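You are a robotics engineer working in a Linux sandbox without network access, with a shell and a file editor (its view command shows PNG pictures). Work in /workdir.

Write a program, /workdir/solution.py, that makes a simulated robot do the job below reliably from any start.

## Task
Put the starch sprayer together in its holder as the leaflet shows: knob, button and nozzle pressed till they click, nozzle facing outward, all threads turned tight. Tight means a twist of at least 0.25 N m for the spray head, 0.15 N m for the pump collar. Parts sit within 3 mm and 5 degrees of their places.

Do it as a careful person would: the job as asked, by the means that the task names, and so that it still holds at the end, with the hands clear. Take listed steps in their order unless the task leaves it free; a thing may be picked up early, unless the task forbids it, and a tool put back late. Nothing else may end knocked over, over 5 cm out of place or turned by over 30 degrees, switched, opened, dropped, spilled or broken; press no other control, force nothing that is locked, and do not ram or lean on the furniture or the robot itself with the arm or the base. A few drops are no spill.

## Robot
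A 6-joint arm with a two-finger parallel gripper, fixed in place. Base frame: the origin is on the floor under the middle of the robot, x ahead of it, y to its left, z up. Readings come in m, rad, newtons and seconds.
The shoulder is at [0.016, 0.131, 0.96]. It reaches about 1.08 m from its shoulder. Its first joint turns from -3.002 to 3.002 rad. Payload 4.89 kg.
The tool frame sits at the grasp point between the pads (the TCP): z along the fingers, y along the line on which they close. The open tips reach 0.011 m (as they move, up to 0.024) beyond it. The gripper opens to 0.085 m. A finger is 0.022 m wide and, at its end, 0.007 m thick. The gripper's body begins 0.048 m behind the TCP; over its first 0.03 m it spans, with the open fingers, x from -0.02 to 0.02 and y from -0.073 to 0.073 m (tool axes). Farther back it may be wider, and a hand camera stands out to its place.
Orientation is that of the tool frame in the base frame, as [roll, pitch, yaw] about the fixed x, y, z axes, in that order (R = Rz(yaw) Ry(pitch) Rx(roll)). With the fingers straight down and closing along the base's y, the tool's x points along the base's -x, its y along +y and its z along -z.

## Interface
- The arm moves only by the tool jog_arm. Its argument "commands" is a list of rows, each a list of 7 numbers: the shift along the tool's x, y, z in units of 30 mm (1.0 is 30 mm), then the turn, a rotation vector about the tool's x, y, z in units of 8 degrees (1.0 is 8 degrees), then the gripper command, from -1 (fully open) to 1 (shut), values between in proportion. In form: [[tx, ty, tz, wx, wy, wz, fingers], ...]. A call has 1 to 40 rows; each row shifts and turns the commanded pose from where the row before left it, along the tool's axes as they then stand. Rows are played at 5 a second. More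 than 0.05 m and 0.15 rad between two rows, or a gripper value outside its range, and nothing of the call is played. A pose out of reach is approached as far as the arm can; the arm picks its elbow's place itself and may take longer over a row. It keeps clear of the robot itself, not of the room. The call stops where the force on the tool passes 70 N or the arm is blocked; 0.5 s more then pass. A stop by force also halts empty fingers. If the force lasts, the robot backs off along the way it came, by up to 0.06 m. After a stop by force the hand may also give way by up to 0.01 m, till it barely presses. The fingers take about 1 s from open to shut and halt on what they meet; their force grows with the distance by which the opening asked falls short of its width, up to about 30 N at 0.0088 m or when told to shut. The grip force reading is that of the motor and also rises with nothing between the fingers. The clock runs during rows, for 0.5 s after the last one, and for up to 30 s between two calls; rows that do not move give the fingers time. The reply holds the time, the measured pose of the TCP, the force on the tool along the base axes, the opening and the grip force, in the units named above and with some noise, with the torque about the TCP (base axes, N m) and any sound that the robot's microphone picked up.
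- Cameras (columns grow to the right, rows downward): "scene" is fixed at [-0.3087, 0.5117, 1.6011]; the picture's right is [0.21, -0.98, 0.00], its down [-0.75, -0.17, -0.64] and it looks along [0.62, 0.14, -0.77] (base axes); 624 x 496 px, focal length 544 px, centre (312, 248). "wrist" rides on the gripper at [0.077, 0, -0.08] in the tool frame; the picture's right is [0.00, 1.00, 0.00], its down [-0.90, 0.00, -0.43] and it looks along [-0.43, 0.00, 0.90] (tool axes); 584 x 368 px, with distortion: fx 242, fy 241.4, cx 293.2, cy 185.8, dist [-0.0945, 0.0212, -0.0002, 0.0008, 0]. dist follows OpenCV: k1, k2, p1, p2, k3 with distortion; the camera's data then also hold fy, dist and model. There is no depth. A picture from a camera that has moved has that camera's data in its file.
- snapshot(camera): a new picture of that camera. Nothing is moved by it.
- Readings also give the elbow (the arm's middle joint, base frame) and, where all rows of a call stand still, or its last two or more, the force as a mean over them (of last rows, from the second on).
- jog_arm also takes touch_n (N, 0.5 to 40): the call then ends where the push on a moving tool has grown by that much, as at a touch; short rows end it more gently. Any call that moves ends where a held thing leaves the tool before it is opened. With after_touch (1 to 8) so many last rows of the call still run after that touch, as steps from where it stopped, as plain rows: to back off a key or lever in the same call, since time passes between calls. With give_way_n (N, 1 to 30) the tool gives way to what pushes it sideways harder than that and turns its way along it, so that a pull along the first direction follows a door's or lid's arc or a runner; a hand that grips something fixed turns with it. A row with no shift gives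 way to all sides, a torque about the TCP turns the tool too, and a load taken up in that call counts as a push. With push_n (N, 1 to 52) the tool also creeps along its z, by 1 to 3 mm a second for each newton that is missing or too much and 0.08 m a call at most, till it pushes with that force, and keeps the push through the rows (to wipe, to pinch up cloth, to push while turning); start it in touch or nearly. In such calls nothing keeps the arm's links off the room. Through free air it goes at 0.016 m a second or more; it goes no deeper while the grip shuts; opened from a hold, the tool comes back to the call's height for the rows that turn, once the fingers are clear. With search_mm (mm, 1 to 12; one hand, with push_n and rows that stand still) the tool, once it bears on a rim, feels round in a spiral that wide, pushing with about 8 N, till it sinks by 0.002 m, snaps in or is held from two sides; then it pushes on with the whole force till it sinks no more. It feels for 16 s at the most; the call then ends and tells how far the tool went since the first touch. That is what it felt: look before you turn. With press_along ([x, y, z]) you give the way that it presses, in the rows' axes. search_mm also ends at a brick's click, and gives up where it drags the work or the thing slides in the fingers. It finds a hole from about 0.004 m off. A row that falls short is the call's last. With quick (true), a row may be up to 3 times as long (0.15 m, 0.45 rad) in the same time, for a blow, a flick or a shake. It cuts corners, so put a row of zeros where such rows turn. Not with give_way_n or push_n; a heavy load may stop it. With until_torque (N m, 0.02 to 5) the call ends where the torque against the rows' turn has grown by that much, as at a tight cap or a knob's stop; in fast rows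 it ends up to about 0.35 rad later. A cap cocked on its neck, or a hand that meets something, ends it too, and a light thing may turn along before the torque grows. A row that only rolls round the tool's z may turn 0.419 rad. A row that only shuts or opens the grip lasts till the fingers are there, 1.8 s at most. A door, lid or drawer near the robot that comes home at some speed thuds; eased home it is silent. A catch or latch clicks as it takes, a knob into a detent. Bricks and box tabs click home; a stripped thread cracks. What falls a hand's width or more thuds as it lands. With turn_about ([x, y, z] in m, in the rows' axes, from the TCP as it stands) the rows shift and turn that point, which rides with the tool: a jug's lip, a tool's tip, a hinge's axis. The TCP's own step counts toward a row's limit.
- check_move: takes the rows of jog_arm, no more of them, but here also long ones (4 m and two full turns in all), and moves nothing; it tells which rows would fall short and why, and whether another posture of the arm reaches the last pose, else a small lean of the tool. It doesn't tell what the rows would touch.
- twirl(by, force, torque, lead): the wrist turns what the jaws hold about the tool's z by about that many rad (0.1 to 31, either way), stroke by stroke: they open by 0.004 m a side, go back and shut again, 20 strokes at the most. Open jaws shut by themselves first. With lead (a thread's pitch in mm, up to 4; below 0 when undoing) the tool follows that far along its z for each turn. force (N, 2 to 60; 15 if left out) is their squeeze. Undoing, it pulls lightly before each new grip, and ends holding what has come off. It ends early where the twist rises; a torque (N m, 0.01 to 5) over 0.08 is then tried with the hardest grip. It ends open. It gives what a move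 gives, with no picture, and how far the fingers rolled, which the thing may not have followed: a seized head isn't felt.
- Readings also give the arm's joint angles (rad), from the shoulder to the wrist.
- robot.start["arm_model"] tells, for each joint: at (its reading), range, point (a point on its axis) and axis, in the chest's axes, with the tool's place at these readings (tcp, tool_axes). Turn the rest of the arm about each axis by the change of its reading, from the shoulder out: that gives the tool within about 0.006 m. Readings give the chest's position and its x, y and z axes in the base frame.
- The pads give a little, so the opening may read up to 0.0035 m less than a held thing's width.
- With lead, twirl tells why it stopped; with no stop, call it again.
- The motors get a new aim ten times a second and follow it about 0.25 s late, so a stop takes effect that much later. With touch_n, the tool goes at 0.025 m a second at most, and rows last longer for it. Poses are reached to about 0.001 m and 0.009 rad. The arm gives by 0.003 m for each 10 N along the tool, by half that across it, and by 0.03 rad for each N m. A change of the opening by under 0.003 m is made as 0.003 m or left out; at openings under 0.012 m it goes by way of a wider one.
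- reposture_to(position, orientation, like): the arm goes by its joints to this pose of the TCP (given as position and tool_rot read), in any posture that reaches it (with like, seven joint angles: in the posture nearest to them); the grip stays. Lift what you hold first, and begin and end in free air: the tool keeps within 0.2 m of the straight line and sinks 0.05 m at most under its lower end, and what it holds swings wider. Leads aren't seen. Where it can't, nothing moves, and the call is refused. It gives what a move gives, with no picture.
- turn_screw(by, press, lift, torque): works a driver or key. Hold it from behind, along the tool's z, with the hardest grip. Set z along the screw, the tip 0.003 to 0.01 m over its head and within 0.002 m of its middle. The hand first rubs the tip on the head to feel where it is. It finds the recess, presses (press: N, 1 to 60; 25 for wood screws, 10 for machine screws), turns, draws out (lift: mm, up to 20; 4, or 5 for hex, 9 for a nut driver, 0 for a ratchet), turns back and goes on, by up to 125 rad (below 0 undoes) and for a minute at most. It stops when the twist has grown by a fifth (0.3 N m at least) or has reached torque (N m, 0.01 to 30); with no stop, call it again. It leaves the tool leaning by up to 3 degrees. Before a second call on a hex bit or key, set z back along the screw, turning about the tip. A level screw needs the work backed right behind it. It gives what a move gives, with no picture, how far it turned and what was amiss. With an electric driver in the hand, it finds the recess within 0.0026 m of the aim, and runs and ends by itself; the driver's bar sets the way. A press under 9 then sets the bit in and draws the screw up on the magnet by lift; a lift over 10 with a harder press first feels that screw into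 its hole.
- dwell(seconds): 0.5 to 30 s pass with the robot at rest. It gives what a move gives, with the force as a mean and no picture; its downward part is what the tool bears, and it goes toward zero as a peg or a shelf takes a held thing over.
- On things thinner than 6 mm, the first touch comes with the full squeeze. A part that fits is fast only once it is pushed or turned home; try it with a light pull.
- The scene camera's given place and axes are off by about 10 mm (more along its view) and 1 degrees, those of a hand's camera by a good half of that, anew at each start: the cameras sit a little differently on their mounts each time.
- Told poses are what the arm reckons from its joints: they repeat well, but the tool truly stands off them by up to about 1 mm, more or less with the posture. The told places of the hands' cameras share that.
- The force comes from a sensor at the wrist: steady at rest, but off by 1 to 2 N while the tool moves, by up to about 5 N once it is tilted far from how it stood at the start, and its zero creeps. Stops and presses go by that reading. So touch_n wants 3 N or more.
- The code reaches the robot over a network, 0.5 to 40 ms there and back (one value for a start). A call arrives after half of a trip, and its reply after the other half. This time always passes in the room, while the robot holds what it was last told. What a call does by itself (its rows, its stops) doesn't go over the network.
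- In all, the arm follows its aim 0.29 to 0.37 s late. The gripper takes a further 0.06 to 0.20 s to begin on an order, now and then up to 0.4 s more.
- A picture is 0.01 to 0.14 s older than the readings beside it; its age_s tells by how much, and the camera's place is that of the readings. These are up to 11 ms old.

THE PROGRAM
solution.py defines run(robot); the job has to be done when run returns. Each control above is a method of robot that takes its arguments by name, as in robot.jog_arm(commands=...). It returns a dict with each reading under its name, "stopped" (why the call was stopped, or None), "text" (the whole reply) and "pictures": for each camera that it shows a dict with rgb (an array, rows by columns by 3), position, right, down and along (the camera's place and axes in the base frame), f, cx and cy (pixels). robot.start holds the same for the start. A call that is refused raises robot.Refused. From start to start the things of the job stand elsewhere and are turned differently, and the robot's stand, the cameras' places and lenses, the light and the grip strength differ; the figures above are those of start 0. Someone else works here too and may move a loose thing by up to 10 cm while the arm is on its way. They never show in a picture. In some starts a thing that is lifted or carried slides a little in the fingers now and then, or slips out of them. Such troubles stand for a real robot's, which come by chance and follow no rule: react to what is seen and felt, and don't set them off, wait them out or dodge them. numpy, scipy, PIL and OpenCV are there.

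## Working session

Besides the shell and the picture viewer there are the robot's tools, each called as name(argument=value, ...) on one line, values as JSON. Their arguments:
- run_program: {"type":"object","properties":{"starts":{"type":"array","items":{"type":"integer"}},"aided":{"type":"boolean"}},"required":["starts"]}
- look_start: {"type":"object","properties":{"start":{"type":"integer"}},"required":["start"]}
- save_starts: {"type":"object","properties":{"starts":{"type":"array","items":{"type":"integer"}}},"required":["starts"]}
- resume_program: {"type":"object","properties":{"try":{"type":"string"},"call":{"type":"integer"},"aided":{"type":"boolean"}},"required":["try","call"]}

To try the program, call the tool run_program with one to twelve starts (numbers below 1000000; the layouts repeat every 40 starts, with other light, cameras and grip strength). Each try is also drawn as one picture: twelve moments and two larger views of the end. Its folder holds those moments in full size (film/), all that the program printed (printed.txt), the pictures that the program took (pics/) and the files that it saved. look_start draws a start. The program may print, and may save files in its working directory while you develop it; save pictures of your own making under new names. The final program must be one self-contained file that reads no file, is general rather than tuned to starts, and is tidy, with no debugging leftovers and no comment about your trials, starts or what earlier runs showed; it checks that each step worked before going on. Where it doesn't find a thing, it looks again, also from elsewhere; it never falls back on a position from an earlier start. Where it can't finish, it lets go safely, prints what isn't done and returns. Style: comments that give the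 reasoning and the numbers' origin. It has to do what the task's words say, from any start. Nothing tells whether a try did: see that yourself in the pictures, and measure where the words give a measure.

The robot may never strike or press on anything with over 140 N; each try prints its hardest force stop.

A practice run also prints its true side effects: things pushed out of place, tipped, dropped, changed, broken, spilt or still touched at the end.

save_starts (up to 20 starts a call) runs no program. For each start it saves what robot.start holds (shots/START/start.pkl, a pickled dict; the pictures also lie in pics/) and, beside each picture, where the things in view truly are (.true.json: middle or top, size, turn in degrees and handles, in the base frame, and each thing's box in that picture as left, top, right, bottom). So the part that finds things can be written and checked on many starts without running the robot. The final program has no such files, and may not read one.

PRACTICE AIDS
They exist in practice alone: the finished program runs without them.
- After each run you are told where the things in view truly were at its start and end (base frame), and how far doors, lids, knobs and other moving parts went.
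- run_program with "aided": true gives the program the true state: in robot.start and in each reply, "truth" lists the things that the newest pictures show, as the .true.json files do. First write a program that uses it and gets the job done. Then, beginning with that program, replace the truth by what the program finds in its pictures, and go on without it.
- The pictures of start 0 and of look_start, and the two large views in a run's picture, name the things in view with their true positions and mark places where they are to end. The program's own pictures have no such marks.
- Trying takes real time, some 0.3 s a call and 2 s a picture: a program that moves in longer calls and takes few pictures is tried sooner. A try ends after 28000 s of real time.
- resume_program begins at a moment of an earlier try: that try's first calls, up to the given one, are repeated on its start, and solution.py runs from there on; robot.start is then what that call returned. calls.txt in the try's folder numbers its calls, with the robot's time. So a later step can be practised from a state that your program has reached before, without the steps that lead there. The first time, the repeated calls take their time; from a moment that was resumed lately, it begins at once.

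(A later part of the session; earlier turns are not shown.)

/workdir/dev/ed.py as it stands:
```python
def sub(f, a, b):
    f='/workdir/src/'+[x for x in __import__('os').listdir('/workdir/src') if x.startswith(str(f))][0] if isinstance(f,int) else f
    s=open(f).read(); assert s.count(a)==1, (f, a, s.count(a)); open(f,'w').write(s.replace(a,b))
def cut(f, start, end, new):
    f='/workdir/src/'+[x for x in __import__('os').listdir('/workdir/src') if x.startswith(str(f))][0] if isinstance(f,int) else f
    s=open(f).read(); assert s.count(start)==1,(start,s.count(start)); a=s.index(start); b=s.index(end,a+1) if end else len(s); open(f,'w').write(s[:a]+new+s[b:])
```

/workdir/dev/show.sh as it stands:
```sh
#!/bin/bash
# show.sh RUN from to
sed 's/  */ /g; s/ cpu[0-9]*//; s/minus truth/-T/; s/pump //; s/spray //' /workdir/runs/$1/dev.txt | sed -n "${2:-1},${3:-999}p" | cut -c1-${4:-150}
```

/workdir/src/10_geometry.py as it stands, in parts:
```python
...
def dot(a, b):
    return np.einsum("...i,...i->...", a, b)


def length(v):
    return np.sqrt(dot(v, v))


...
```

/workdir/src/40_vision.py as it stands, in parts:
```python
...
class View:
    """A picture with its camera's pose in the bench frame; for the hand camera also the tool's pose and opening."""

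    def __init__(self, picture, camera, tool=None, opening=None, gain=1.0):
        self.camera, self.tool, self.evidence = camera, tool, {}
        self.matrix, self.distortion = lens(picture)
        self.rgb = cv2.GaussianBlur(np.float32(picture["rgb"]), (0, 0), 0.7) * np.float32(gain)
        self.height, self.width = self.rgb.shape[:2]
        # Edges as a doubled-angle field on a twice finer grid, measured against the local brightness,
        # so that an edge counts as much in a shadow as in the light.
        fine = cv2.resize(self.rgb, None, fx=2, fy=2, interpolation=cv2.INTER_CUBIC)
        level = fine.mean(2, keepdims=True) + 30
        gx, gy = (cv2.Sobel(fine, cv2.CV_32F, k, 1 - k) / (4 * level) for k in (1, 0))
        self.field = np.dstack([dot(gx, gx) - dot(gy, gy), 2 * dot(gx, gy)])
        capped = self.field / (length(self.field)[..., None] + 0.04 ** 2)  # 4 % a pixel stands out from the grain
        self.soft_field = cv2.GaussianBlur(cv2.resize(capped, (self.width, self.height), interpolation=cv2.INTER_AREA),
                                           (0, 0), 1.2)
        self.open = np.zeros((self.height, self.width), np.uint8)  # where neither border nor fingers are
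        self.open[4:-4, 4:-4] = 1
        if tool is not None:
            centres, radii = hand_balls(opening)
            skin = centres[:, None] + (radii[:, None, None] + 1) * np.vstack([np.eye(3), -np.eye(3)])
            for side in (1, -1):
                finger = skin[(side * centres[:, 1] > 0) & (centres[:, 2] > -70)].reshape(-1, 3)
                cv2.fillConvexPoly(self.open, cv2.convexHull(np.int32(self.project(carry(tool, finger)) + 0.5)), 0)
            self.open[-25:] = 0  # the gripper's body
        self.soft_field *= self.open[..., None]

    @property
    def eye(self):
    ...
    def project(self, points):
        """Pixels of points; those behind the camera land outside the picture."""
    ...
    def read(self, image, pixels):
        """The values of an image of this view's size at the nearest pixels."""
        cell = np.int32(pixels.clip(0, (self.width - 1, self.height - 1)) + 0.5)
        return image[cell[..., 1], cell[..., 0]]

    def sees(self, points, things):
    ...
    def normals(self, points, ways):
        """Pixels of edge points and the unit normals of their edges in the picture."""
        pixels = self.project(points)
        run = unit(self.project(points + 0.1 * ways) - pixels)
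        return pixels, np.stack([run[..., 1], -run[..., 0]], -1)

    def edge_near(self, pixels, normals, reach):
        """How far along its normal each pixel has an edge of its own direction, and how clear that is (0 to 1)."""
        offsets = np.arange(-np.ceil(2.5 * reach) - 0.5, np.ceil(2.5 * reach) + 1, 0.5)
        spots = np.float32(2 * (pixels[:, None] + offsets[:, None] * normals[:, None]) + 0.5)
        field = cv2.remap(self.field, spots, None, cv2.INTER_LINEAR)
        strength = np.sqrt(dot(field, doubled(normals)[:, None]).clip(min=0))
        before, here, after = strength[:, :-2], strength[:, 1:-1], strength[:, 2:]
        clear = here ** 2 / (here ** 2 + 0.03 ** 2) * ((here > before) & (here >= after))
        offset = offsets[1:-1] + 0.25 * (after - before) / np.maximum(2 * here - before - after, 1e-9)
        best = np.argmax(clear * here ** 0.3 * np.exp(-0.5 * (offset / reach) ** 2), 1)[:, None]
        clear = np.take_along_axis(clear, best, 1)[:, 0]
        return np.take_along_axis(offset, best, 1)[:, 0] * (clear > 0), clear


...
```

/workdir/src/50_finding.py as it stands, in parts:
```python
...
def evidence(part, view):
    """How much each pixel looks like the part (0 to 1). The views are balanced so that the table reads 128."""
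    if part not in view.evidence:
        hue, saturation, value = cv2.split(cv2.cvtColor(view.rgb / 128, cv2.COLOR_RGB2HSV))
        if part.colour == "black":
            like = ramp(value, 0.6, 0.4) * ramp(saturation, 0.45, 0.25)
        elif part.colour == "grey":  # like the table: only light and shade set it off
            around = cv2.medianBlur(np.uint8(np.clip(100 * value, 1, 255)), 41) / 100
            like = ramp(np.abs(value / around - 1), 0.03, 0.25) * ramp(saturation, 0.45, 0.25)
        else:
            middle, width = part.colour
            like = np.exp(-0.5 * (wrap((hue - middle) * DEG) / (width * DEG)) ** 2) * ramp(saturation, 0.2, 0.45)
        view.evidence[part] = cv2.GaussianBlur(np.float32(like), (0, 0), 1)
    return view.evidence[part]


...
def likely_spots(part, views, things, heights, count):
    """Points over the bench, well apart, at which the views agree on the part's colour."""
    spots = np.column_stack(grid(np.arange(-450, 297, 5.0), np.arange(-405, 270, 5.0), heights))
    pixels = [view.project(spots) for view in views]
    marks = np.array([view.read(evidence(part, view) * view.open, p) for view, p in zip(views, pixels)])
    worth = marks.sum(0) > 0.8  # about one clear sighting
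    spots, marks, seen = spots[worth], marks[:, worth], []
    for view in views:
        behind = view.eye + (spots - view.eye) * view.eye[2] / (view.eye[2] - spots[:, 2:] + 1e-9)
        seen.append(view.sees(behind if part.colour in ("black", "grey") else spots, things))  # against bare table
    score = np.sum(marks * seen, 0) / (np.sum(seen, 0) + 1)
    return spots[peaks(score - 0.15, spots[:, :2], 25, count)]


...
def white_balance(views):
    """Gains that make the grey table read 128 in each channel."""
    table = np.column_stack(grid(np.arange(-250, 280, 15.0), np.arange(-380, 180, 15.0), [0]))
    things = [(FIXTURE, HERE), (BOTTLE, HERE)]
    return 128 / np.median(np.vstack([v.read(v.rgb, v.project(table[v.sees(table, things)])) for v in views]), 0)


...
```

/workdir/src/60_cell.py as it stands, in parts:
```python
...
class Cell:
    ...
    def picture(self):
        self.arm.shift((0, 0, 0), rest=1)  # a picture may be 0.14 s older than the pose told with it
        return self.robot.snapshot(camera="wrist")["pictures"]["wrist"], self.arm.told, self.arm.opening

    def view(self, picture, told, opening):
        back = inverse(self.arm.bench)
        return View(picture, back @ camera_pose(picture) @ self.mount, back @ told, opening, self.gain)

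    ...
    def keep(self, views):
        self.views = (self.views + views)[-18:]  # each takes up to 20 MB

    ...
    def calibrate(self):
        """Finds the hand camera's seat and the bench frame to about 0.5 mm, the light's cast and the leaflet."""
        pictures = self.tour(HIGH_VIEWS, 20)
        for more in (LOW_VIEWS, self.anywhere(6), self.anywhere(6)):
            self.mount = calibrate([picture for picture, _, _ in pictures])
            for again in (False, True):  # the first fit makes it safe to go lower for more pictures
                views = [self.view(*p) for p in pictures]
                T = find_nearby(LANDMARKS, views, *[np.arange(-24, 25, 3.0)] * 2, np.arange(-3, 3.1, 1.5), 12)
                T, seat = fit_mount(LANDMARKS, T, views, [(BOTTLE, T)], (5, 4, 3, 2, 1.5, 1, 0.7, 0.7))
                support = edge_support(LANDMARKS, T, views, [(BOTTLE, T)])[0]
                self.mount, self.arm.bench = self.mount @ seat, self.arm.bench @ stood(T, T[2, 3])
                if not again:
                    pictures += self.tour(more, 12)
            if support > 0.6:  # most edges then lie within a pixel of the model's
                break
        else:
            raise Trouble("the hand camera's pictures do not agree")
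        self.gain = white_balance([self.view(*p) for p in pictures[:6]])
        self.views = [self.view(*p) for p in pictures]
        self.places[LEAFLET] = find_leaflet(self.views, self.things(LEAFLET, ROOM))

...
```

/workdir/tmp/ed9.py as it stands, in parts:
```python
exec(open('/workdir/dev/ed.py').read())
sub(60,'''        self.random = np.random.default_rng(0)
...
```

```bash
cd /workdir; dev/show.sh 039_start423 8 62 130; grep -h twirl runs/039*/dev.txt | cut -c1-150
```

```text
[59 83s] held 39.3
[59 83s] insert
[65 88s] grip change [-0. 0.1 -0. ] [ 0. -0. 0.] 
[74 116s] approach True [ 0.9 0.2 -0.1] F [ 0.1 -0.9 1.6] part [ 1. -0.1 24. ]
[74 116s] lower True part [ 1. -0.1 24. ]
[88 131s] bottle 0.7 0.4 -0.0 0.0 -0.1 -0.0 true 0
[88 131s] inspect dip tube -1.8 -0.3 11.7 -0.6 1.1 -0.0 q 0.55 
[99 149s] inspect sealing ring 108.9 -78.7 13.0 -0.0 0.0 -76.1 q 0.59 
[99 149s] pick sealing ring tilt 0 cost 5.6 open 23 w 12
[107 163s] approach True [-0.1 0.2 -0.6] F [-0.1 -0. 0. ]
[109 166s] held 11.1
[109 166s] insert
[113 174s] insert TROUBLE the sealing ring left the fingers
[113 174s] recover
[133 197s] stock 6 ring:139,-47,7/22
[148 227s] inspect sealing ring 139.3 -47.1 6.8 -20.0 10.7 -87.4 q 0.69 
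[148 227s] pick sealing ring tilt 10 cost 9.7 open 23 w 12
[156 245s] approach True [ 0.5 0.1 -0.4] F [-1.2 -0.2 1.1]
[159 249s] pick TROUBLE the jaws shut to 6 mm on the sealing ring, not to 12 mm
[159 249s] recover
[179 274s] stock 6 ring:139,-47,7/20
[194 303s] inspect sealing ring 140.6 -49.4 6.7 -5.5 19.7 11.0 q 0.72 
[194 303s] pick sealing ring tilt 10 cost 9.7 open 23 w 12
[202 323s] approach True [-1. -0.2 -0.4] F [-1.5 0.4 2.1]
[205 326s] pick TROUBLE the jaws shut to 6 mm on the sealing ring, not to 12 mm
[205 326s] recover
[225 351s] stock 6 ring:141,-49,7/20
[240 380s] inspect sealing ring 140.2 -47.2 6.5 -3.4 20.2 21.9 q 0.71 
[240 380s] pick sealing ring tilt 10 cost 9.7 open 23 w 12
[248 398s] approach True [-0.4 0.4 -0.3] F [-0.8 -0.4 1.9]
[251 403s] pick TROUBLE the jaws shut to 6 mm on the sealing ring, not to 12 mm
[251 403s] recover
[271 427s] stock 6 ring:140,-47,6/20
[286 456s] inspect sealing ring 141.9 -48.0 3.1 -9.2 -9.5 -157.4 q 0.73 
[286 456s] pick sealing ring tilt 9 cost 5.7 open 23 w 12
[294 471s] approach True [-0.3 -0.3 -0.5] F [-0.4 -0.5 -1.4]
[296 473s] held 10.8
[296 473s] insert
[302 480s] grip change [-0.3 0.2 -0. ] [0. 0. 0.] 
[307 486s] approach True [-0.6 0.6 -0.1] F [-1.2 -0.5 1.3] part [1.000e-01 1.100e+00 1.193e+02]
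[307 486s] lower True part [1.000e-01 1.100e+00 1.193e+02]
[317 496s] bottle 0.9 0.5 0.2 -0.0 -0.2 0.0 true 0
[317 496s] inspect sealing ring 0.8 -0.0 115.2 -1.1 -0.1 0.0 q 0.58 
[317 496s] press
[323 506s] approach True [-0.4 0.4 1.1] F [-0.8 -1.1 3.2]
[325 509s] push 8 0 F [-1.7 -2.3 8.3]
[327 511s] make_room
[338 527s] inspect head 94.0 127.5 0.0 -0.0 -0.0 -53.6 q 0.51 
[338 527s] pick head tilt 0 cost 2.9 open 50 w 32
[346 539s] approach True [ 0.8 -0.2 -0.2] F [-1.3 -0.7 0.8]
[348 542s] held 31.5
[348 542s] insert
[352 547s] grip change [-0.3 0. 0. ] [ 0. -0. -0.1] 
[357 556s] approach True [0.1 0. 1.2] F [-0.7 -1.3 2.5] part [ 0.7 0.4 110.4]
[357 556s] lower True part [ 0.7 0.4 110.4]
   twirl the twist at the wrist rose to the torque asked for 12.915 7 None [-0.03  0.01  0.  ]
   twirl the twist at the wrist rose to the torque asked for 12.828 7 None [ 0.07 -0.03 -0.03]
   twirl the twist at the wrist rose to the torque asked for 12.968 8 None [ 0.02  0.04 -0.01]
   twirl the twist at the wrist rose to the torque asked for 12.549 7 None [ 0.09 -0.01  0.03]
   twirl the twist at the wrist rose to the torque asked for 13.247 8 None [-0.03 -0.03  0.  ]
   twirl the twist at the wrist rose to the torque asked for 12.462 7 None [-0.12 -0.06  0.05]
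   twirl the twist at the wrist rose to the torque asked for 12.846 7 None [0.01 0.08 0.01]
   twirl the twist at the wrist rose to the torque asked for 12.409 7 None [-0.08  0.06  0.02]
   twirl the twist at the wrist rose to the torque asked for 12.898 7 None [ 0.04 -0.1   0.02]
   twirl the twist at the wrist rose to the torque asked for 12.671 7 None [-0.02 -0.05 -0.01]
   twirl the twist at the wrist rose to the torque asked for 13.282 7 None [-0.07  0.11  0.  ]
   twirl the twist at the wrist rose to the torque asked for 12.584 7 None [-0.11  0.05  0.01]
   twirl the twist at the wrist rose to the torque asked for 12.933 7 None [-0.12  0.02 -0.02]
   twirl the twist at the wrist rose to the torque asked for 12.636 7 None [-0.2   0.1  -0.01]
   twirl the twist at the wrist rose to the torque asked for 13.265 7 None [ 0.09 -0.03  0.01]
   twirl the twist at the wrist rose to the torque asked for 12.689 7 None [ 0.08 -0.04  0.02]
   twirl the twist at the wrist rose to the torque asked for 13.212 8 None [ 0.   -0.09  0.  ]
   twirl the twist at the wrist rose to the torque asked for 12.514 7 None [0.05 0.09 0.01]
```

View /workdir/runs/039_start423/film.png

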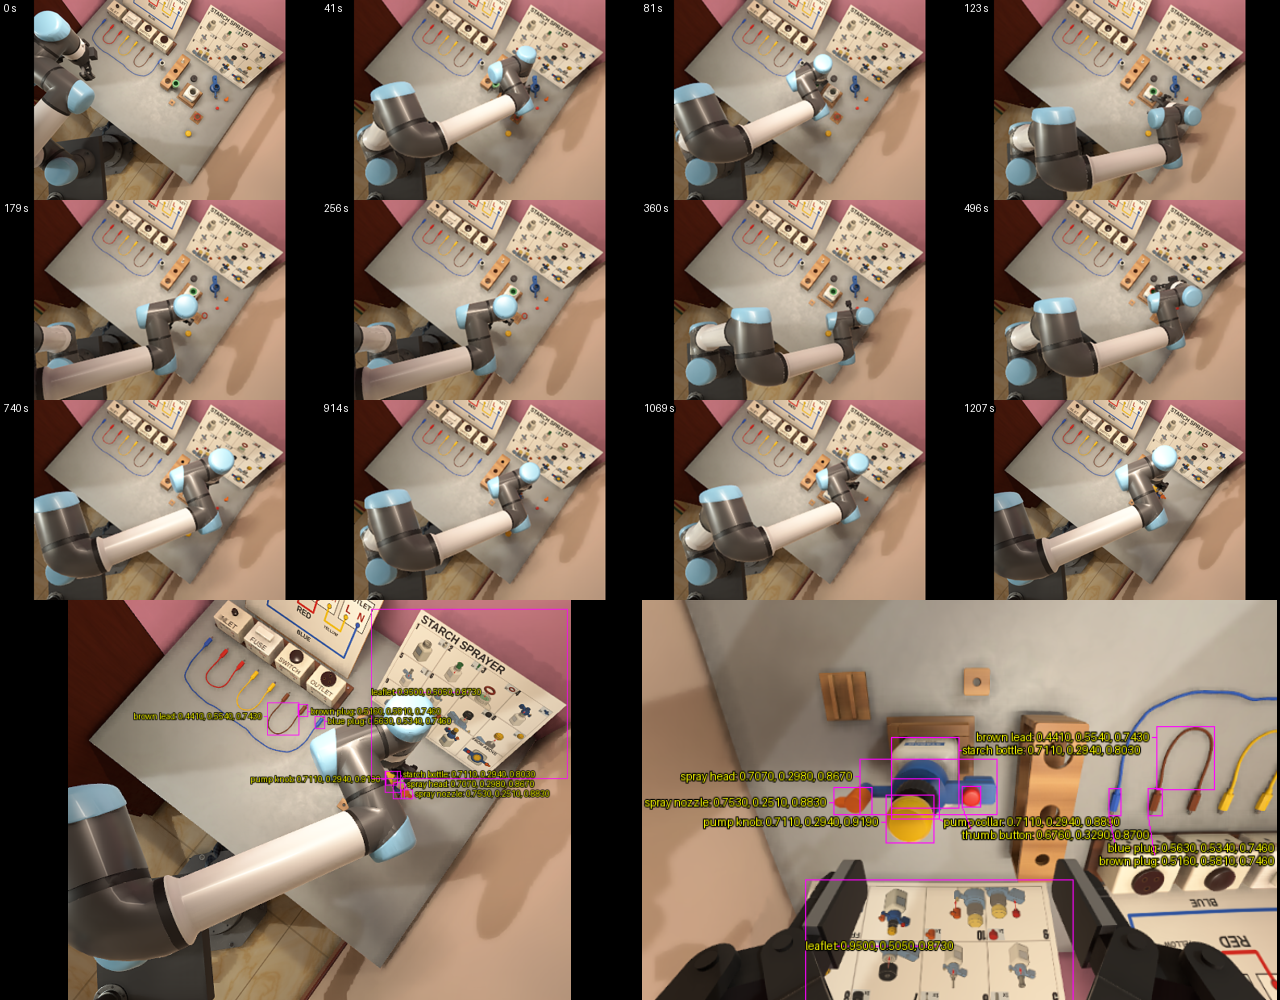

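run_program(starts=[501,507,513,515,526,532,538,544,550,557,563,579], aided=true)

```text
start 501: the program ran to its end; ended at 1091 s after 500 calls; force stops 0; side effects: none; picture: runs/040_start501/film.png
truly, at the start (base frame, m): dip tube middle [0.065, 0.924, 0.791], turned 113.0 degrees; sealing ring middle [0.255, 0.672, 0.756], turned -1.0 degrees; pump barrel middle [0.246, 0.785, 0.785], turned 144.0 degrees; pump plunger middle [-0.005, 0.88, 0.8], turned 0.0 degrees; spray head middle [0.366, 0.65, 0.765], turned -138.0 degrees; pump collar middle [0.175, 0.62, 0.749], turned 25.0 degrees; pump knob middle [0.271, 0.844, 0.75], turned -166.0 degrees; thumb button middle [0.225, 0.937, 0.749], turned -103.0 degrees; spray nozzle middle [0.356, 0.767, 0.75], turned 0.0 degrees; starch bottle middle [0.145, 0.76, 0.803], turned 0.0 degrees
truly, at the end (base frame, m): spray head middle [0.139, 0.76, 0.867], turned -1.0 degrees; pump collar middle [0.144, 0.76, 0.889], turned 8.0 degrees; pump knob middle [0.144, 0.76, 0.919], turned -165.0 degrees; thumb button middle [0.094, 0.761, 0.87], turned -178.0 degrees; spray nozzle middle [0.204, 0.759, 0.883], turned -1.0 degrees; starch bottle middle [0.144, 0.76, 0.803], turned 0.0 degrees; blue plug middle [-0.13, 0.826, 0.746], turned 0.0 degrees; leaflet middle [0.165, 1.079, 0.873], turned 0.0 degrees; brown plug middle [-0.196, 0.826, 0.746], turned 0.0 degrees; brown lead middle [-0.23, 0.753, 0.743]
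the dip tube is fitted
the sealing ring is fitted
the spray head is fitted
the pump barrel is fitted
the pump plunger is fitted
the pump collar is fitted
the pump knob is fitted
the thumb button is fitted
the spray nozzle is fitted
the sprayer is put together
cpu 77 s, 500 calls, 72 pictures

start 507: the program ran to its end; ended at 1126 s after 520 calls; force stops 0; side effects: none; picture: runs/040_start507/film.png
truly, at the start (base frame, m): dip tube middle [0.431, 0.64, 0.791], turned 138.0 degrees; sealing ring middle [0.305, 0.625, 0.756], turned 0.0 degrees; pump barrel middle [0.094, 0.839, 0.785], turned -145.0 degrees; pump plunger middle [0.045, 0.83, 0.8], turned 0.0 degrees; spray head middle [0.21, 0.852, 0.765], turned -178.0 degrees; pump collar middle [0.186, 0.584, 0.749], turned -79.0 degrees; pump knob middle [0.341, 0.798, 0.75], turned -27.0 degrees; thumb button middle [0.204, 0.522, 0.749], turned 130.0 degrees; spray nozzle middle [0.142, 0.492, 0.75], turned -21.0 degrees; brown lead middle [-0.18, 0.703, 0.743]; blue plug middle [-0.08, 0.776, 0.746], turned 0.0 degrees; brown plug middle [-0.146, 0.776, 0.746], turned 0.0 degrees
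truly, at the end (base frame, m): spray head middle [0.19, 0.71, 0.867], turned 1.0 degrees; pump collar middle [0.195, 0.71, 0.889], turned -89.0 degrees; pump knob middle [0.195, 0.711, 0.919], turned -27.0 degrees; thumb button middle [0.145, 0.709, 0.87], turned 160.0 degrees; spray nozzle middle [0.255, 0.711, 0.883], turned 1.0 degrees; starch bottle middle [0.195, 0.71, 0.803], turned 1.0 degrees; blue plug middle [-0.08, 0.776, 0.746], turned 0.0 degrees; leaflet middle [0.24, 1.017, 0.873], turned 0.0 degrees; brown plug middle [-0.146, 0.776, 0.746], turned 0.0 degrees; brown lead middle [-0.18, 0.703, 0.743]
the dip tube is fitted
the sealing ring lies on the rim
the sealing ring is fitted
the spray head is fitted
the pump barrel is fitted
the pump plunger is fitted
the pump collar is fitted
the pump knob is fitted
the thumb button is fitted
the spray nozzle is fitted
the sprayer is put together
cpu 70 s, 520 calls, 74 pictures

start 513: the program ran to its end; ended at 1217 s after 544 calls; force stops 0; side effects: none; picture: runs/040_start513/film.png
truly, at the start (base frame, m): dip tube middle [0.804, 0.53, 0.791], turned -162.0 degrees; sealing ring middle [0.799, 0.156, 0.756], turned -45.0 degrees; pump barrel middle [0.683, 0.16, 0.785], turned -139.0 degrees; pump plunger middle [0.76, 0.484, 0.8], turned -45.0 degrees; spray head middle [0.91, 0.136, 0.765], turned -129.0 degrees; pump collar middle [0.986, 0.269, 0.749], turned -176.0 degrees; pump knob middle [0.875, 0.355, 0.75], turned -97.0 degrees; thumb button middle [0.716, 0.196, 0.749], turned -34.0 degrees; spray nozzle middle [0.885, 0.227, 0.75], turned 49.0 degrees
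truly, at the end (base frame, m): spray head middle [0.778, 0.298, 0.867], turned -47.0 degrees; pump collar middle [0.782, 0.294, 0.889], turned 165.0 degrees; pump knob middle [0.781, 0.294, 0.919], turned -97.0 degrees; thumb button middle [0.748, 0.33, 0.87], turned -64.0 degrees; spray nozzle middle [0.822, 0.25, 0.883], turned -48.0 degrees; starch bottle middle [0.782, 0.294, 0.803], turned -45.0 degrees; blue plug middle [0.633, 0.534, 0.746], turned -45.0 degrees; leaflet middle [1.021, 0.505, 0.873], turned -45.0 degrees; brown plug middle [0.587, 0.581, 0.746], turned -45.0 degrees; brown lead middle [0.511, 0.554, 0.743]
the dip tube is fitted
the sealing ring lies on the rim
the sealing ring is fitted
the spray head is fitted
the pump barrel is fitted
the pump plunger is fitted
the pump collar is fitted
the pump knob is fitted
the thumb button is fitted
the spray nozzle is fitted
the sprayer is put together
cpu 73 s, 544 calls, 73 pictures

start 515: the program ran to its end; ended at 2144 s after 960 calls; force stops 0; side effects: none; picture: runs/040_start515/film.png
truly, at the start (base frame, m): dip tube middle [0.485, 0.338, 0.791], turned 84.0 degrees; sealing ring middle [0.658, 0.156, 0.756], turned -45.0 degrees; pump barrel middle [0.592, 0.232, 0.785], turned -12.0 degrees; pump plunger middle [0.619, 0.485, 0.8], turned -45.0 degrees; spray head middle [0.781, 0.267, 0.765], turned -160.0 degrees; pump collar middle [0.895, 0.211, 0.749], turned 0.0 degrees; pump knob middle [0.576, 0.061, 0.75], turned -142.0 degrees; thumb button middle [0.747, 0.105, 0.749], turned -43.0 degrees; spray nozzle middle [0.695, 0.448, 0.75], turned 48.0 degrees; brown lead middle [0.37, 0.554, 0.743]; blue plug middle [0.492, 0.535, 0.746], turned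 -45.0 degrees; brown plug middle [0.445, 0.581, 0.746], turned -45.0 degrees; yellow lead middle [0.282, 0.643, 0.743]; brown plug middle [0.397, 0.629, 0.746], turned -45.0 degrees; starch bottle middle [0.64, 0.294, 0.803], turned -45.0 degrees; yellow plug middle [0.357, 0.67, 0.746], turned -45.0 degrees
truly, at the end (base frame, m): spray head middle [0.636, 0.299, 0.867], turned -46.0 degrees; pump collar middle [0.64, 0.295, 0.889], turned 41.0 degrees; pump knob middle [0.639, 0.294, 0.919], turned -116.0 degrees; thumb button middle [0.605, 0.33, 0.87], turned -44.0 degrees; spray nozzle middle [0.681, 0.252, 0.883], turned -45.0 degrees; starch bottle middle [0.64, 0.295, 0.803], turned -45.0 degrees; leaflet middle [0.866, 0.463, 0.873], turned -45.0 degrees; blue plug middle [0.492, 0.535, 0.746], turned -45.0 degrees; brown plug middle [0.445, 0.581, 0.746], turned -45.0 degrees; brown lead middle [0.37, 0.554, 0.743]
the dip tube is fitted
the sealing ring lies on the rim
the sealing ring is fitted
the spray head is fitted
the pump barrel is fitted
the pump plunger is fitted
the pump collar left the fingers
moving the pump collar to a free spot
the jaws shut to 43 mm on the pump collar, not to 40 mm
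the pump collar catches 25 mm over its seat
the pump collar is fitted
the pump knob is fitted
the thumb button is fitted
the spray nozzle left the fingers
the spray nozzle left the fingers
moving the spray nozzle to a free spot
the spray nozzle is fitted
the sprayer is put together
cpu 142 s, 960 calls, 142 pictures

start 526: the program ran to its end; ended at 1024 s after 559 calls; force stops 0; side effects: none; picture: runs/040_start526/film.png
truly, at the start (base frame, m): dip tube middle [0.391, 0.3, 0.791], turned -102.0 degrees; sealing ring middle [0.66, 0.162, 0.756], turned -44.0 degrees; pump barrel middle [0.434, 0.467, 0.785], turned -7.0 degrees; pump plunger middle [0.619, 0.485, 0.8], turned -45.0 degrees; spray head middle [0.8, 0.298, 0.765], turned 104.0 degrees; pump collar middle [0.583, 0.094, 0.749], turned 0.0 degrees; pump knob middle [0.739, 0.199, 0.75], turned 31.0 degrees; thumb button middle [0.556, 0.231, 0.749], turned -64.0 degrees; spray nozzle middle [0.778, 0.159, 0.75], turned -166.0 degrees
truly, at the end (base frame, m): spray head middle [0.636, 0.298, 0.867], turned -45.0 degrees; pump collar middle [0.64, 0.294, 0.889], turned 5.0 degrees; pump knob middle [0.64, 0.294, 0.919], turned 45.0 degrees; thumb button middle [0.605, 0.329, 0.87], turned -79.0 degrees; spray nozzle middle [0.682, 0.252, 0.883], turned -45.0 degrees; starch bottle middle [0.64, 0.294, 0.803], turned -44.0 degrees; blue plug middle [0.492, 0.535, 0.746], turned -45.0 degrees; leaflet middle [0.84, 0.524, 0.873], turned -46.0 degrees; brown plug middle [0.445, 0.581, 0.746], turned -45.0 degrees; brown lead middle [0.37, 0.554, 0.743]
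the dip tube is fitted
the sealing ring is fitted
the spray head left the fingers
the spray head is fitted
the pump barrel is fitted
the pump plunger is fitted
the pump collar is fitted
the pump knob is not where it was thought to be
the pump knob is fitted
the thumb button is fitted
the spray nozzle is fitted
the sprayer is put together
cpu 87 s, 559 calls, 91 pictures

start 532: the program ran to its end; ended at 1155 s after 540 calls; force stops 0; side effects: none; picture: runs/040_start532/film.png
truly, at the start (base frame, m): dip tube middle [0.151, 0.544, 0.791], turned -145.0 degrees; sealing ring middle [0.355, 0.675, 0.756], turned 0.0 degrees; pump barrel middle [0.043, 0.894, 0.785], turned 45.0 degrees; pump plunger middle [0.095, 0.88, 0.8], turned 0.0 degrees; spray head middle [0.372, 0.815, 0.765], turned 66.0 degrees; pump collar middle [0.474, 0.911, 0.749], turned 179.0 degrees; pump knob middle [0.334, 0.553, 0.75], turned -150.0 degrees; thumb button middle [0.466, 0.811, 0.749], turned 68.0 degrees; spray nozzle middle [0.182, 0.914, 0.75], turned 21.0 degrees
truly, at the end (base frame, m): spray head middle [0.239, 0.76, 0.867], turned 0.0 degrees; pump collar middle [0.244, 0.76, 0.889], turned -178.0 degrees; pump knob middle [0.244, 0.76, 0.919], turned -134.0 degrees; thumb button middle [0.194, 0.76, 0.87], turned -78.0 degrees; spray nozzle middle [0.304, 0.76, 0.883], turned 0.0 degrees; starch bottle middle [0.244, 0.76, 0.803], turned 1.0 degrees; blue plug middle [-0.03, 0.826, 0.746], turned 0.0 degrees; leaflet middle [0.291, 1.064, 0.873], turned -2.0 degrees; brown plug middle [-0.096, 0.826, 0.746], turned 0.0 degrees; brown lead middle [-0.13, 0.753, 0.743]
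the dip tube is fitted
the sealing ring is fitted
the spray head is fitted
the pump barrel is fitted
the pump plunger is fitted
the pump collar is fitted
the pump knob is fitted
the thumb button is not where it was thought to be
the thumb button is fitted
the spray nozzle is fitted
the sprayer is put together
cpu 79 s, 540 calls, 79 pictures

start 538: the program ran to its end; ended at 927 s after 520 calls; force stops 0; side effects: none; picture: runs/040_start538/film.png
truly, at the start (base frame, m): dip tube middle [0.757, 0.382, 0.791], turned 69.0 degrees; sealing ring middle [0.732, 0.088, 0.756], turned -43.0 degrees; pump barrel middle [0.652, 0.492, 0.785], turned 3.0 degrees; pump plunger middle [0.689, 0.414, 0.8], turned -45.0 degrees; spray head middle [0.863, 0.248, 0.765], turned -31.0 degrees; pump collar middle [0.904, 0.119, 0.749], turned -1.0 degrees; pump knob middle [0.594, 0.15, 0.75], turned -175.0 degrees; thumb button middle [0.523, 0.238, 0.749], turned 168.0 degrees; spray nozzle middle [0.717, 0.332, 0.75], turned -154.0 degrees; starch bottle middle [0.711, 0.223, 0.803], turned -45.0 degrees; blue plug middle [0.563, 0.464, 0.746], turned -45.0 degrees
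truly, at the end (base frame, m): spray head middle [0.706, 0.226, 0.867], turned -45.0 degrees; pump collar middle [0.71, 0.223, 0.889], turned 0.0 degrees; pump knob middle [0.71, 0.222, 0.919], turned -160.0 degrees; thumb button middle [0.675, 0.258, 0.87], turned -162.0 degrees; spray nozzle middle [0.753, 0.181, 0.883], turned -44.0 degrees; starch bottle middle [0.71, 0.223, 0.803], turned -45.0 degrees; blue plug middle [0.563, 0.464, 0.746], turned -45.0 degrees; leaflet middle [0.913, 0.46, 0.873], turned -47.0 degrees; brown plug middle [0.516, 0.511, 0.746], turned -45.0 degrees; brown lead middle [0.44, 0.483, 0.743]
the dip tube is fitted
the sealing ring is fitted
the spray head is fitted
the pump barrel is fitted
the pump plunger is fitted
the pump collar is fitted
the pump knob is not where it was thought to be
the pump knob is fitted
the thumb button is fitted
the spray nozzle is fitted
the sprayer is put together
cpu 74 s, 520 calls, 81 pictures

start 544: the program ran to its end; ended at 1297 s after 619 calls; force stops 0; side effects: none; picture: runs/040_start544/film.png
truly, at the start (base frame, m): dip tube middle [0.062, 0.493, 0.791], turned -153.0 degrees; sealing ring middle [0.305, 0.575, 0.756], turned 0.0 degrees; pump barrel middle [0.388, 0.751, 0.785], turned -111.0 degrees; pump plunger middle [0.045, 0.78, 0.8], turned 0.0 degrees; spray head middle [0.422, 0.53, 0.765], turned 95.0 degrees; pump collar middle [0.324, 0.817, 0.749], turned 162.0 degrees; pump knob middle [0.176, 0.796, 0.75], turned -142.0 degrees; thumb button middle [0.33, 0.648, 0.749], turned -155.0 degrees; spray nozzle middle [0.248, 0.752, 0.75], turned -66.0 degrees; brown lead middle [-0.18, 0.653, 0.743]; yellow lead middle [-0.305, 0.654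, 0.743]; brown plug middle [-0.146, 0.726, 0.746], turned 0.0 degrees; brown plug middle [-0.214, 0.726, 0.746], turned 0.0 degrees; blue plug middle [-0.08, 0.726, 0.746], turned 0.0 degrees; yellow plug middle [-0.271, 0.726, 0.746], turned 0.0 degrees; yellow plug middle [-0.339, 0.726, 0.746], turned 0.0 degrees
truly, at the end (base frame, m): spray head middle [0.19, 0.66, 0.867], turned 1.0 degrees; pump collar middle [0.196, 0.66, 0.889], turned 151.0 degrees; pump knob middle [0.196, 0.661, 0.919], turned -136.0 degrees; thumb button middle [0.146, 0.66, 0.87], turned 175.0 degrees; spray nozzle middle [0.255, 0.661, 0.883], turned 1.0 degrees; starch bottle middle [0.196, 0.66, 0.803], turned 0.0 degrees; blue plug middle [-0.08, 0.726, 0.746], turned 0.0 degrees; leaflet middle [0.215, 0.979, 0.873], turned 0.0 degrees; brown plug middle [-0.146, 0.726, 0.746], turned 0.0 degrees; brown lead middle [-0.18, 0.653, 0.743]
the dip tube is fitted
the sealing ring is fitted
the spray head is fitted
the pump barrel is fitted
the pump plunger is fitted
the pump collar is fitted
the pump knob is fitted
the thumb button is fitted
the spray nozzle left the fingers
moving the spray nozzle to a free spot
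the spray nozzle is fitted
the sprayer is put together
cpu 91 s, 619 calls, 90 pictures

start 550: the program ran to its end; ended at 978 s after 507 calls; force stops 0; side effects: none; picture: runs/040_start550/film.png
truly, at the start (base frame, m): dip tube middle [0.101, 0.812, 0.791], turned -165.0 degrees; sealing ring middle [0.303, 0.634, 0.756], turned 2.0 degrees; pump barrel middle [0.076, 0.521, 0.785], turned 145.0 degrees; pump plunger middle [0.045, 0.83, 0.8], turned 0.0 degrees; spray head middle [0.219, 0.829, 0.765], turned -170.0 degrees; pump collar middle [0.335, 0.75, 0.749], turned 154.0 degrees; pump knob middle [0.402, 0.786, 0.75], turned 155.0 degrees; thumb button middle [-0.016, 0.592, 0.749], turned 90.0 degrees; spray nozzle middle [0.236, 0.579, 0.75], turned -91.0 degrees; starch bottle middle [0.195, 0.71, 0.803], turned 0.0 degrees
truly, at the end (base frame, m): spray head middle [0.189, 0.71, 0.867], turned 0.0 degrees; pump collar middle [0.195, 0.71, 0.889], turned 152.0 degrees; pump knob middle [0.195, 0.71, 0.919], turned 169.0 degrees; thumb button middle [0.145, 0.71, 0.87], turned 15.0 degrees; spray nozzle middle [0.255, 0.709, 0.883], turned 0.0 degrees; starch bottle middle [0.195, 0.71, 0.803], turned 1.0 degrees; blue plug middle [-0.08, 0.776, 0.746], turned 0.0 degrees; leaflet middle [0.215, 1.029, 0.873], turned 0.0 degrees; brown plug middle [-0.146, 0.776, 0.746], turned 0.0 degrees; brown lead middle [-0.18, 0.703, 0.743]
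the dip tube is fitted
the sealing ring is fitted
the spray head is fitted
the pump barrel is fitted
the pump plunger is fitted
the pump collar is fitted
the pump knob is fitted
the thumb button is fitted
the spray nozzle is fitted
the sprayer is put together
cpu 71 s, 507 calls, 72 pictures

start 557: the program ran to its end; ended at 1033 s after 482 calls; force stops 0; side effects: none; picture: runs/040_start557/film.png
truly, at the start (base frame, m): dip tube middle [0.223, 0.529, 0.791], turned -17.0 degrees; sealing ring middle [0.355, 0.525, 0.756], turned 0.0 degrees; pump barrel middle [0.318, 0.593, 0.785], turned -10.0 degrees; pump plunger middle [0.095, 0.73, 0.8], turned 0.0 degrees; spray head middle [0.468, 0.639, 0.765], turned 74.0 degrees; pump collar middle [0.303, 0.362, 0.749], turned 60.0 degrees; pump knob middle [0.327, 0.755, 0.75], turned -136.0 degrees; thumb button middle [0.373, 0.441, 0.749], turned 32.0 degrees; spray nozzle middle [0.211, 0.444, 0.75], turned 167.0 degrees; starch bottle middle [0.245, 0.61, 0.803], turned 0.0 degrees
truly, at the end (base frame, m): spray head middle [0.24, 0.61, 0.867], turned -2.0 degrees; pump collar middle [0.245, 0.61, 0.889], turned 57.0 degrees; pump knob middle [0.246, 0.61, 0.919], turned -137.0 degrees; thumb button middle [0.195, 0.612, 0.87], turned 62.0 degrees; spray nozzle middle [0.305, 0.608, 0.883], turned -3.0 degrees; starch bottle middle [0.245, 0.61, 0.803], turned -1.0 degrees; blue plug middle [-0.03, 0.676, 0.746], turned 0.0 degrees; leaflet middle [0.265, 0.929, 0.873], turned 0.0 degrees; brown plug middle [-0.096, 0.676, 0.746], turned 0.0 degrees; brown lead middle [-0.13, 0.603, 0.743]
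the dip tube is fitted
the sealing ring is fitted
the spray head is fitted
the pump barrel is fitted
the pump plunger is fitted
the pump collar is fitted
the pump knob is fitted
the thumb button is fitted
the spray nozzle is fitted
the sprayer is put together
cpu 66 s, 482 calls, 72 pictures

start 563: the program ran to its end; ended at 997 s after 525 calls; force stops 0; side effects: none; picture: runs/040_start563/film.png
truly, at the start (base frame, m): dip tube middle [0.378, 0.426, 0.791], turned -111.0 degrees; sealing ring middle [0.587, 0.226, 0.756], turned -45.0 degrees; pump barrel middle [0.648, 0.282, 0.785], turned 56.0 degrees; pump plunger middle [0.548, 0.555, 0.8], turned -45.0 degrees; spray head middle [0.667, 0.452, 0.765], turned -150.0 degrees; pump collar middle [0.464, 0.151, 0.749], turned -66.0 degrees; pump knob middle [0.719, 0.294, 0.75], turned -162.0 degrees; thumb button middle [0.697, 0.126, 0.749], turned 96.0 degrees; spray nozzle middle [0.837, 0.293, 0.75], turned 40.0 degrees; starch bottle middle [0.569, 0.364, 0.803], turned -45.0 degrees
truly, at the end (base frame, m): spray head middle [0.565, 0.369, 0.867], turned -49.0 degrees; pump collar middle [0.568, 0.365, 0.889], turned -59.0 degrees; pump knob middle [0.568, 0.365, 0.919], turned -149.0 degrees; thumb button middle [0.536, 0.402, 0.87], turned 109.0 degrees; spray nozzle middle [0.608, 0.319, 0.883], turned -50.0 degrees; starch bottle middle [0.568, 0.365, 0.803], turned -45.0 degrees; blue plug middle [0.421, 0.605, 0.746], turned -45.0 degrees; leaflet middle [0.809, 0.575, 0.873], turned -45.0 degrees; brown plug middle [0.375, 0.652, 0.746], turned -45.0 degrees; brown lead middle [0.299, 0.625, 0.743]
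the dip tube is fitted
the sealing ring is fitted
the spray head is fitted
the pump barrel is fitted
the pump plunger is fitted
the pump collar is fitted
the pump knob is fitted
the thumb button is fitted
moving the spray nozzle to a free spot
the spray nozzle is fitted
the sprayer is put together
cpu 96 s, 525 calls, 77 pictures

start 579: the program did not end by itself; ended at 46 s after 33 calls; force stops 0; side effects: none; picture: runs/040_start579/film.png
truly, at the start (base frame, m): dip tube middle [0.204, 0.661, 0.791], turned -136.0 degrees; sealing ring middle [0.405, 0.625, 0.756], turned 0.0 degrees; pump barrel middle [0.102, 0.844, 0.785], turned -131.0 degrees; pump plunger middle [0.145, 0.83, 0.8], turned 0.0 degrees; spray head middle [0.443, 0.806, 0.765], turned 7.0 degrees; pump collar middle [0.465, 0.708, 0.749], turned 89.0 degrees; pump knob middle [0.329, 0.568, 0.75], turned 178.0 degrees; thumb button middle [0.392, 0.709, 0.749], turned 5.0 degrees; spray nozzle middle [0.216, 0.818, 0.75], turned 76.0 degrees; yellow lead middle [-0.205, 0.704, 0.743]; brown lead middle [-0.08, 0.703, 0.743]; yellow plug middle [-0.171, 0.776, 0.746], turned 0.0 degrees; brown plug middle [-0.114, 0.776, 0.746], turned 0.0 degrees; yellow plug middle [-0.239, 0.776, 0.746], turned 0.0 degrees; brown plug middle [-0.046, 0.776, 0.746], turned 0.0 degrees
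truly, at the end (base frame, m): dip tube middle [0.204, 0.661, 0.791], turned -136.0 degrees; sealing ring middle [0.405, 0.625, 0.756], turned 0.0 degrees; pump barrel middle [0.102, 0.844, 0.785], turned -131.0 degrees; pump plunger middle [0.145, 0.83, 0.8], turned 0.0 degrees; spray head middle [0.443, 0.806, 0.765], turned 7.0 degrees; pump collar middle [0.465, 0.708, 0.749], turned 89.0 degrees; pump knob middle [0.329, 0.568, 0.75], turned 178.0 degrees; thumb button middle [0.392, 0.709, 0.749], turned 5.0 degrees; spray nozzle middle [0.216, 0.818, 0.75], turned 76.0 degrees; starch bottle middle [0.295, 0.71, 0.803], turned 0.0 degrees; leaflet middle [0.337, 1.0, 0.873], turned 4.0 degrees; blue plug middle [0.02, 0.776, 0.746], turned 0.0 degrees; brown plug middle [-0.046, 0.776, 0.746], turned 0.0 degrees; brown lead middle [-0.08, 0.703, 0.743]
```

```bash
cd /workdir; ls -la runs/040_start579 runs/040_start579/pics | head -50; cat runs/040_start579/printed.txt; cat runs/040_start579/dev.txt; tail -5 runs/040_start579/calls.txt; free -m; df -h /workdir | tail -1; du -sh runs
```

```text
runs/040_start579:
total 1220
drwxr-xr-x   4 agent agent    4096 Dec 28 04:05 .
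drwxr-xr-x 130 agent agent    4096 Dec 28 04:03 ..
-rw-r--r--   1 agent agent     592 Jan  1  1970 calls.txt
-rw-r--r--   1 agent agent     196 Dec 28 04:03 dev.txt
drwxr-xr-x   2 agent agent    4096 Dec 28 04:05 film
-rw-r--r--   1 agent agent 1106403 Jan  1  1970 film.png
drwxr-xr-x   2 agent agent    4096 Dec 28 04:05 pics
-rw-r--r--   1 agent agent       0 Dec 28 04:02 printed.txt
-rw-r--r--   1 agent agent  111359 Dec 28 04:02 solution.py

runs/040_start579/pics:
total 3636
drwxr-xr-x 2 agent agent   4096 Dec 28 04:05 .
drwxr-xr-x 4 agent agent   4096 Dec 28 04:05 ..
-rw-r--r-- 1 agent agent    199 Jan  1  1970 000_scene.json
-rw-r--r-- 1 agent agent 428268 Jan  1  1970 000_scene.png
-rw-r--r-- 1 agent agent    271 Jan  1  1970 000_wrist.json
-rw-r--r-- 1 agent agent 286980 Jan  1  1970 000_wrist.png
-rw-r--r-- 1 agent agent    275 Jan  1  1970 006_wrist.json
-rw-r--r-- 1 agent agent 295751 Jan  1  1970 006_wrist.png
-rw-r--r-- 1 agent agent    276 Jan  1  1970 010_wrist.json
-rw-r--r-- 1 agent agent 281199 Jan  1  1970 010_wrist.png
-rw-r--r-- 1 agent agent    279 Jan  1  1970 013_wrist.json
-rw-r--r-- 1 agent agent 301573 Jan  1  1970 013_wrist.png
-rw-r--r-- 1 agent agent    277 Jan  1  1970 017_wrist.json
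-rw-r--r-- 1 agent agent 289824 Jan  1  1970 017_wrist.png
-rw-r--r-- 1 agent agent    278 Jan  1  1970 020_wrist.json
-rw-r--r-- 1 agent agent 292631 Jan  1  1970 020_wrist.png
-rw-r--r-- 1 agent agent    276 Jan  1  1970 024_wrist.json
-rw-r--r-- 1 agent agent 292964 Jan  1  1970 024_wrist.png
-rw-r--r-- 1 agent agent    279 Jan  1  1970 027_wrist.json
-rw-r--r-- 1 agent agent 294706 Jan  1  1970 027_wrist.png
-rw-r--r-- 1 agent agent    274 Jan  1  1970 032_wrist.json
-rw-r--r-- 1 agent agent 295713 Jan  1  1970 032_wrist.png
-rw-r--r-- 1 agent agent    276 Jan  1  1970 036_wrist.json
-rw-r--r-- 1 agent agent 302885 Jan  1  1970 036_wrist.png
-rw-r--r-- 1 agent agent    276 Jan  1  1970 039_wrist.json
-rw-r--r-- 1 agent agent 278754 Jan  1  1970 039_wrist.png
[5 10s cpu4] bench 293.2 706.6 740.0 0.0 0.0 0.5
[33 46s cpu11] calibrated 294.6 710.0 739.8 0.0 0.0 0.1 mount 4.2 3.1 0.1 -0.2 -0.9 0.1 leaflet 48.3 191.0 0.0 -0.0 -0.0 3.9 gain [0.98 0.94 1.02]
29 42.1 s jog_arm
30 42.2 s snapshot
31 44.9 s jog_arm
32 45.7 s jog_arm
33 45.7 s snapshot
               total        used        free      shared  buff/cache   available
Mem:            3984         370        3486          13         361        3614
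Swap:              0           0           0
/dev/vda        252G  4.6G   77G   6% /
3.0G	runs
```

```bash
cd /workdir; dev/show.sh 040_start563 1 200 150 | grep -n "head\|twirl" | head -20
```

```text
3:[32 44s] stock 9 tube:-179,-91,-0/0 ring:110,-85,13/0 head:6,126,0/0 barrel:114,-2,0/0 plunger:-150,120,6/0 collar:77,-226,0/0 knob:156,57,0/0 button:
29:[149 246s] inspect head 6.2 126.0 0.0 0.0 0.0 -104.8 q 0.64 | -T [ 0.1 -0.1 -0.1] tilt 0/0 yaw -105/-105
30:[149 246s] pick head tilt 0 cost 3.0 open 50 w 32
39:[180 297s] inspect head -0.2 1.4 110.3 0.2 0.2 8.5 q 0.56 | -T [-0.3 0.6 0.2] tilt 0/0 yaw 9/9
42: twirl the twist at the wrist rose to the torque asked for 12.915 7 None [0.07 0.07 0.01]
44:[195 379s] inspect head 0.1 -0.0 102.2 0.2 0.2 -2.0 q 0.57 | -T [-0.1 0.2 0.2] tilt 0/0 yaw -2/-2
55:[241 454s] bottle 0.8 -0.2 0.2 -0.1 -0.1 -2.2 true [ 1.1 0.6 63.1] head 0.7 0.0 102.2 0.1 0.2 -4.2
65:[285 528s] bottle 0.9 -0.0 0.4 -0.1 -0.1 -1.9 true [ 1.1 0.6 63.1] head 0.8 0.1 102.4 0.2 0.2 -3.9
76:[326 604s] bottle 0.6 0.4 0.1 -0.1 -0.1 -1.8 true [ 1.1 0.6 63.1] head 0.6 0.5 102.1 0.2 0.2 -3.9
80: twirl the twist at the wrist rose to the torque asked for 12.741 7 None [ 0.01 -0.01 0.02]
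81:[341 688s] bottle 0.4 -0.1 0.3 -0.1 -0.1 -0.1 true [ 0.4 -0.1 63.1] head 0.3 0.1 102.3 0.2 0.2 -2.1
92:[390 761s] bottle -0.0 -0.2 0.6 -0.1 -0.1 -0.0 true [ 0.4 -0.1 63.1] head -0.1 -0.1 102.6 0.2 0.2 -2.0
103:[438 837s] bottle -0.8 -0.6 0.5 -0.1 -0.1 -1.9 true [-0.3 -0.9 63.1] head -0.9 -0.5 102.5 0.2 0.2 -3.9
123:[524 991s] bottle -0.4 -0.4 0.4 -0.1 -0.1 -1.7 true [-1. -0.1 63.1] head -0.5 -0.3 102.4 0.2 0.2 -3.8
```

```bash
cd /workdir; cp -r src tmp/src_run040; python - <<'EOF'
exec(open('dev/ed.py').read())
sub(40, '''    """A picture with its camera's pose in the bench frame; for the hand camera also the tool's pose and opening."""
''', '''    """A picture with its camera's pose in the bench frame; for the hand camera also the tool's pose and opening.
    Many are kept at a time, so the images that are worked out from it are stored in half precision."""
''')
sub(40, '''        self.rgb = cv2.GaussianBlur(np.float32(picture["rgb"]), (0, 0), 0.7) * np.float32(gain)
        self.height, self.width = self.rgb.shape[:2]
''', '''        self.raw, self.gain = picture["rgb"], np.float32(gain)
        self.height, self.width = self.raw.shape[:2]
''')
sub(40, '''        self.field = np.dstack([dot(gx, gx) - dot(gy, gy), 2 * dot(gx, gy)])
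        capped = self.field / (length(self.field)[..., None] + 0.04 ** 2)  # 4 % a pixel stands out from the grain
        self.soft_field = cv2.GaussianBlur(cv2.resize(capped, (self.width, self.height), interpolation=cv2.INTER_AREA),
                                           (0, 0), 1.2)
''', '''        field = np.dstack([dot(gx, gx) - dot(gy, gy), 2 * dot(gx, gy)])
        del fine, gx, gy
        capped = field / (length(field)[..., None] + 0.04 ** 2)  # 4 % a pixel stands out from the grain
        soft = cv2.GaussianBlur(cv2.resize(capped, (self.width, self.height), interpolation=cv2.INTER_AREA), (0, 0), 1.2)
''')
sub(40, '''        self.soft_field *= self.open[..., None]

''', '''        self.field, self.soft_field = np.float16(field), np.float16(soft * self.open[..., None])

    @property
    def rgb(self):
        """The picture with its grain smoothed and its cast taken out."""
        return cv2.GaussianBlur(np.float32(self.raw), (0, 0), 0.7) * self.gain

''')
sub(40, '''        return image[cell[..., 1], cell[..., 0]]
''', '''        return np.float32(image[cell[..., 1], cell[..., 0]])
''')
sub(40, '''        spots = np.float32(2 * (pixels[:, None] + offsets[:, None] * normals[:, None]) + 0.5)
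        field = cv2.remap(self.field, spots, None, cv2.INTER_LINEAR)
''', '''        spots = 2 * (pixels[:, None] + offsets[:, None] * normals[:, None]) + 0.5
        (left, top), (right, bottom) = np.int32(spots.min((0, 1))).clip(min=0), np.int32(spots.max((0, 1))) + 2
        field = cv2.remap(np.float32(self.field[top:bottom, left:right]), np.float32(spots - (left, top)), None,
                          cv2.INTER_LINEAR)
''')
sub(50, '''        view.evidence[part] = cv2.GaussianBlur(np.float32(like), (0, 0), 1)
''', '''        view.evidence[part] = np.float16(cv2.GaussianBlur(np.float32(like), (0, 0), 1))
''')
sub(50, '''    marks = np.array([view.read(evidence(part, view) * view.open, p) for view, p in zip(views, pixels)])
''', '''    marks = np.array([view.read(evidence(part, view) * view.open, view.project(spots)) for view in views])
''')
sub(50, '''    pixels = [view.project(spots) for view in views]
''', '')
sub(60, '''        self.gain = white_balance([self.view(*p) for p in pictures[:6]])
        self.views = [self.view(*p) for p in pictures]
''', '''        self.gain = white_balance(views[:6])
        del views
        self.views = [self.view(*p) for p in pictures]
''')
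sub(60, '''# each takes up to 20 MB''', '''# each takes up to 9 MB''')
EOF
awk 'length>120' src/*.py; OMP_NUM_THREADS=1 timeout 500 python tmp/replay.py 039_start422
```

```text
        soft = cv2.GaussianBlur(cv2.resize(capped, (self.width, self.height), interpolation=cv2.INTER_AREA), (0, 0), 1.2)
loaded 103
call 0 find_the_bench  peak 203 now 131
call 33  peak 245 now 211
call 37  peak 258 now 222
call 50 pick dip tube peak 271 now 251
end/diverged at 54 peak 271 cpu 23
```

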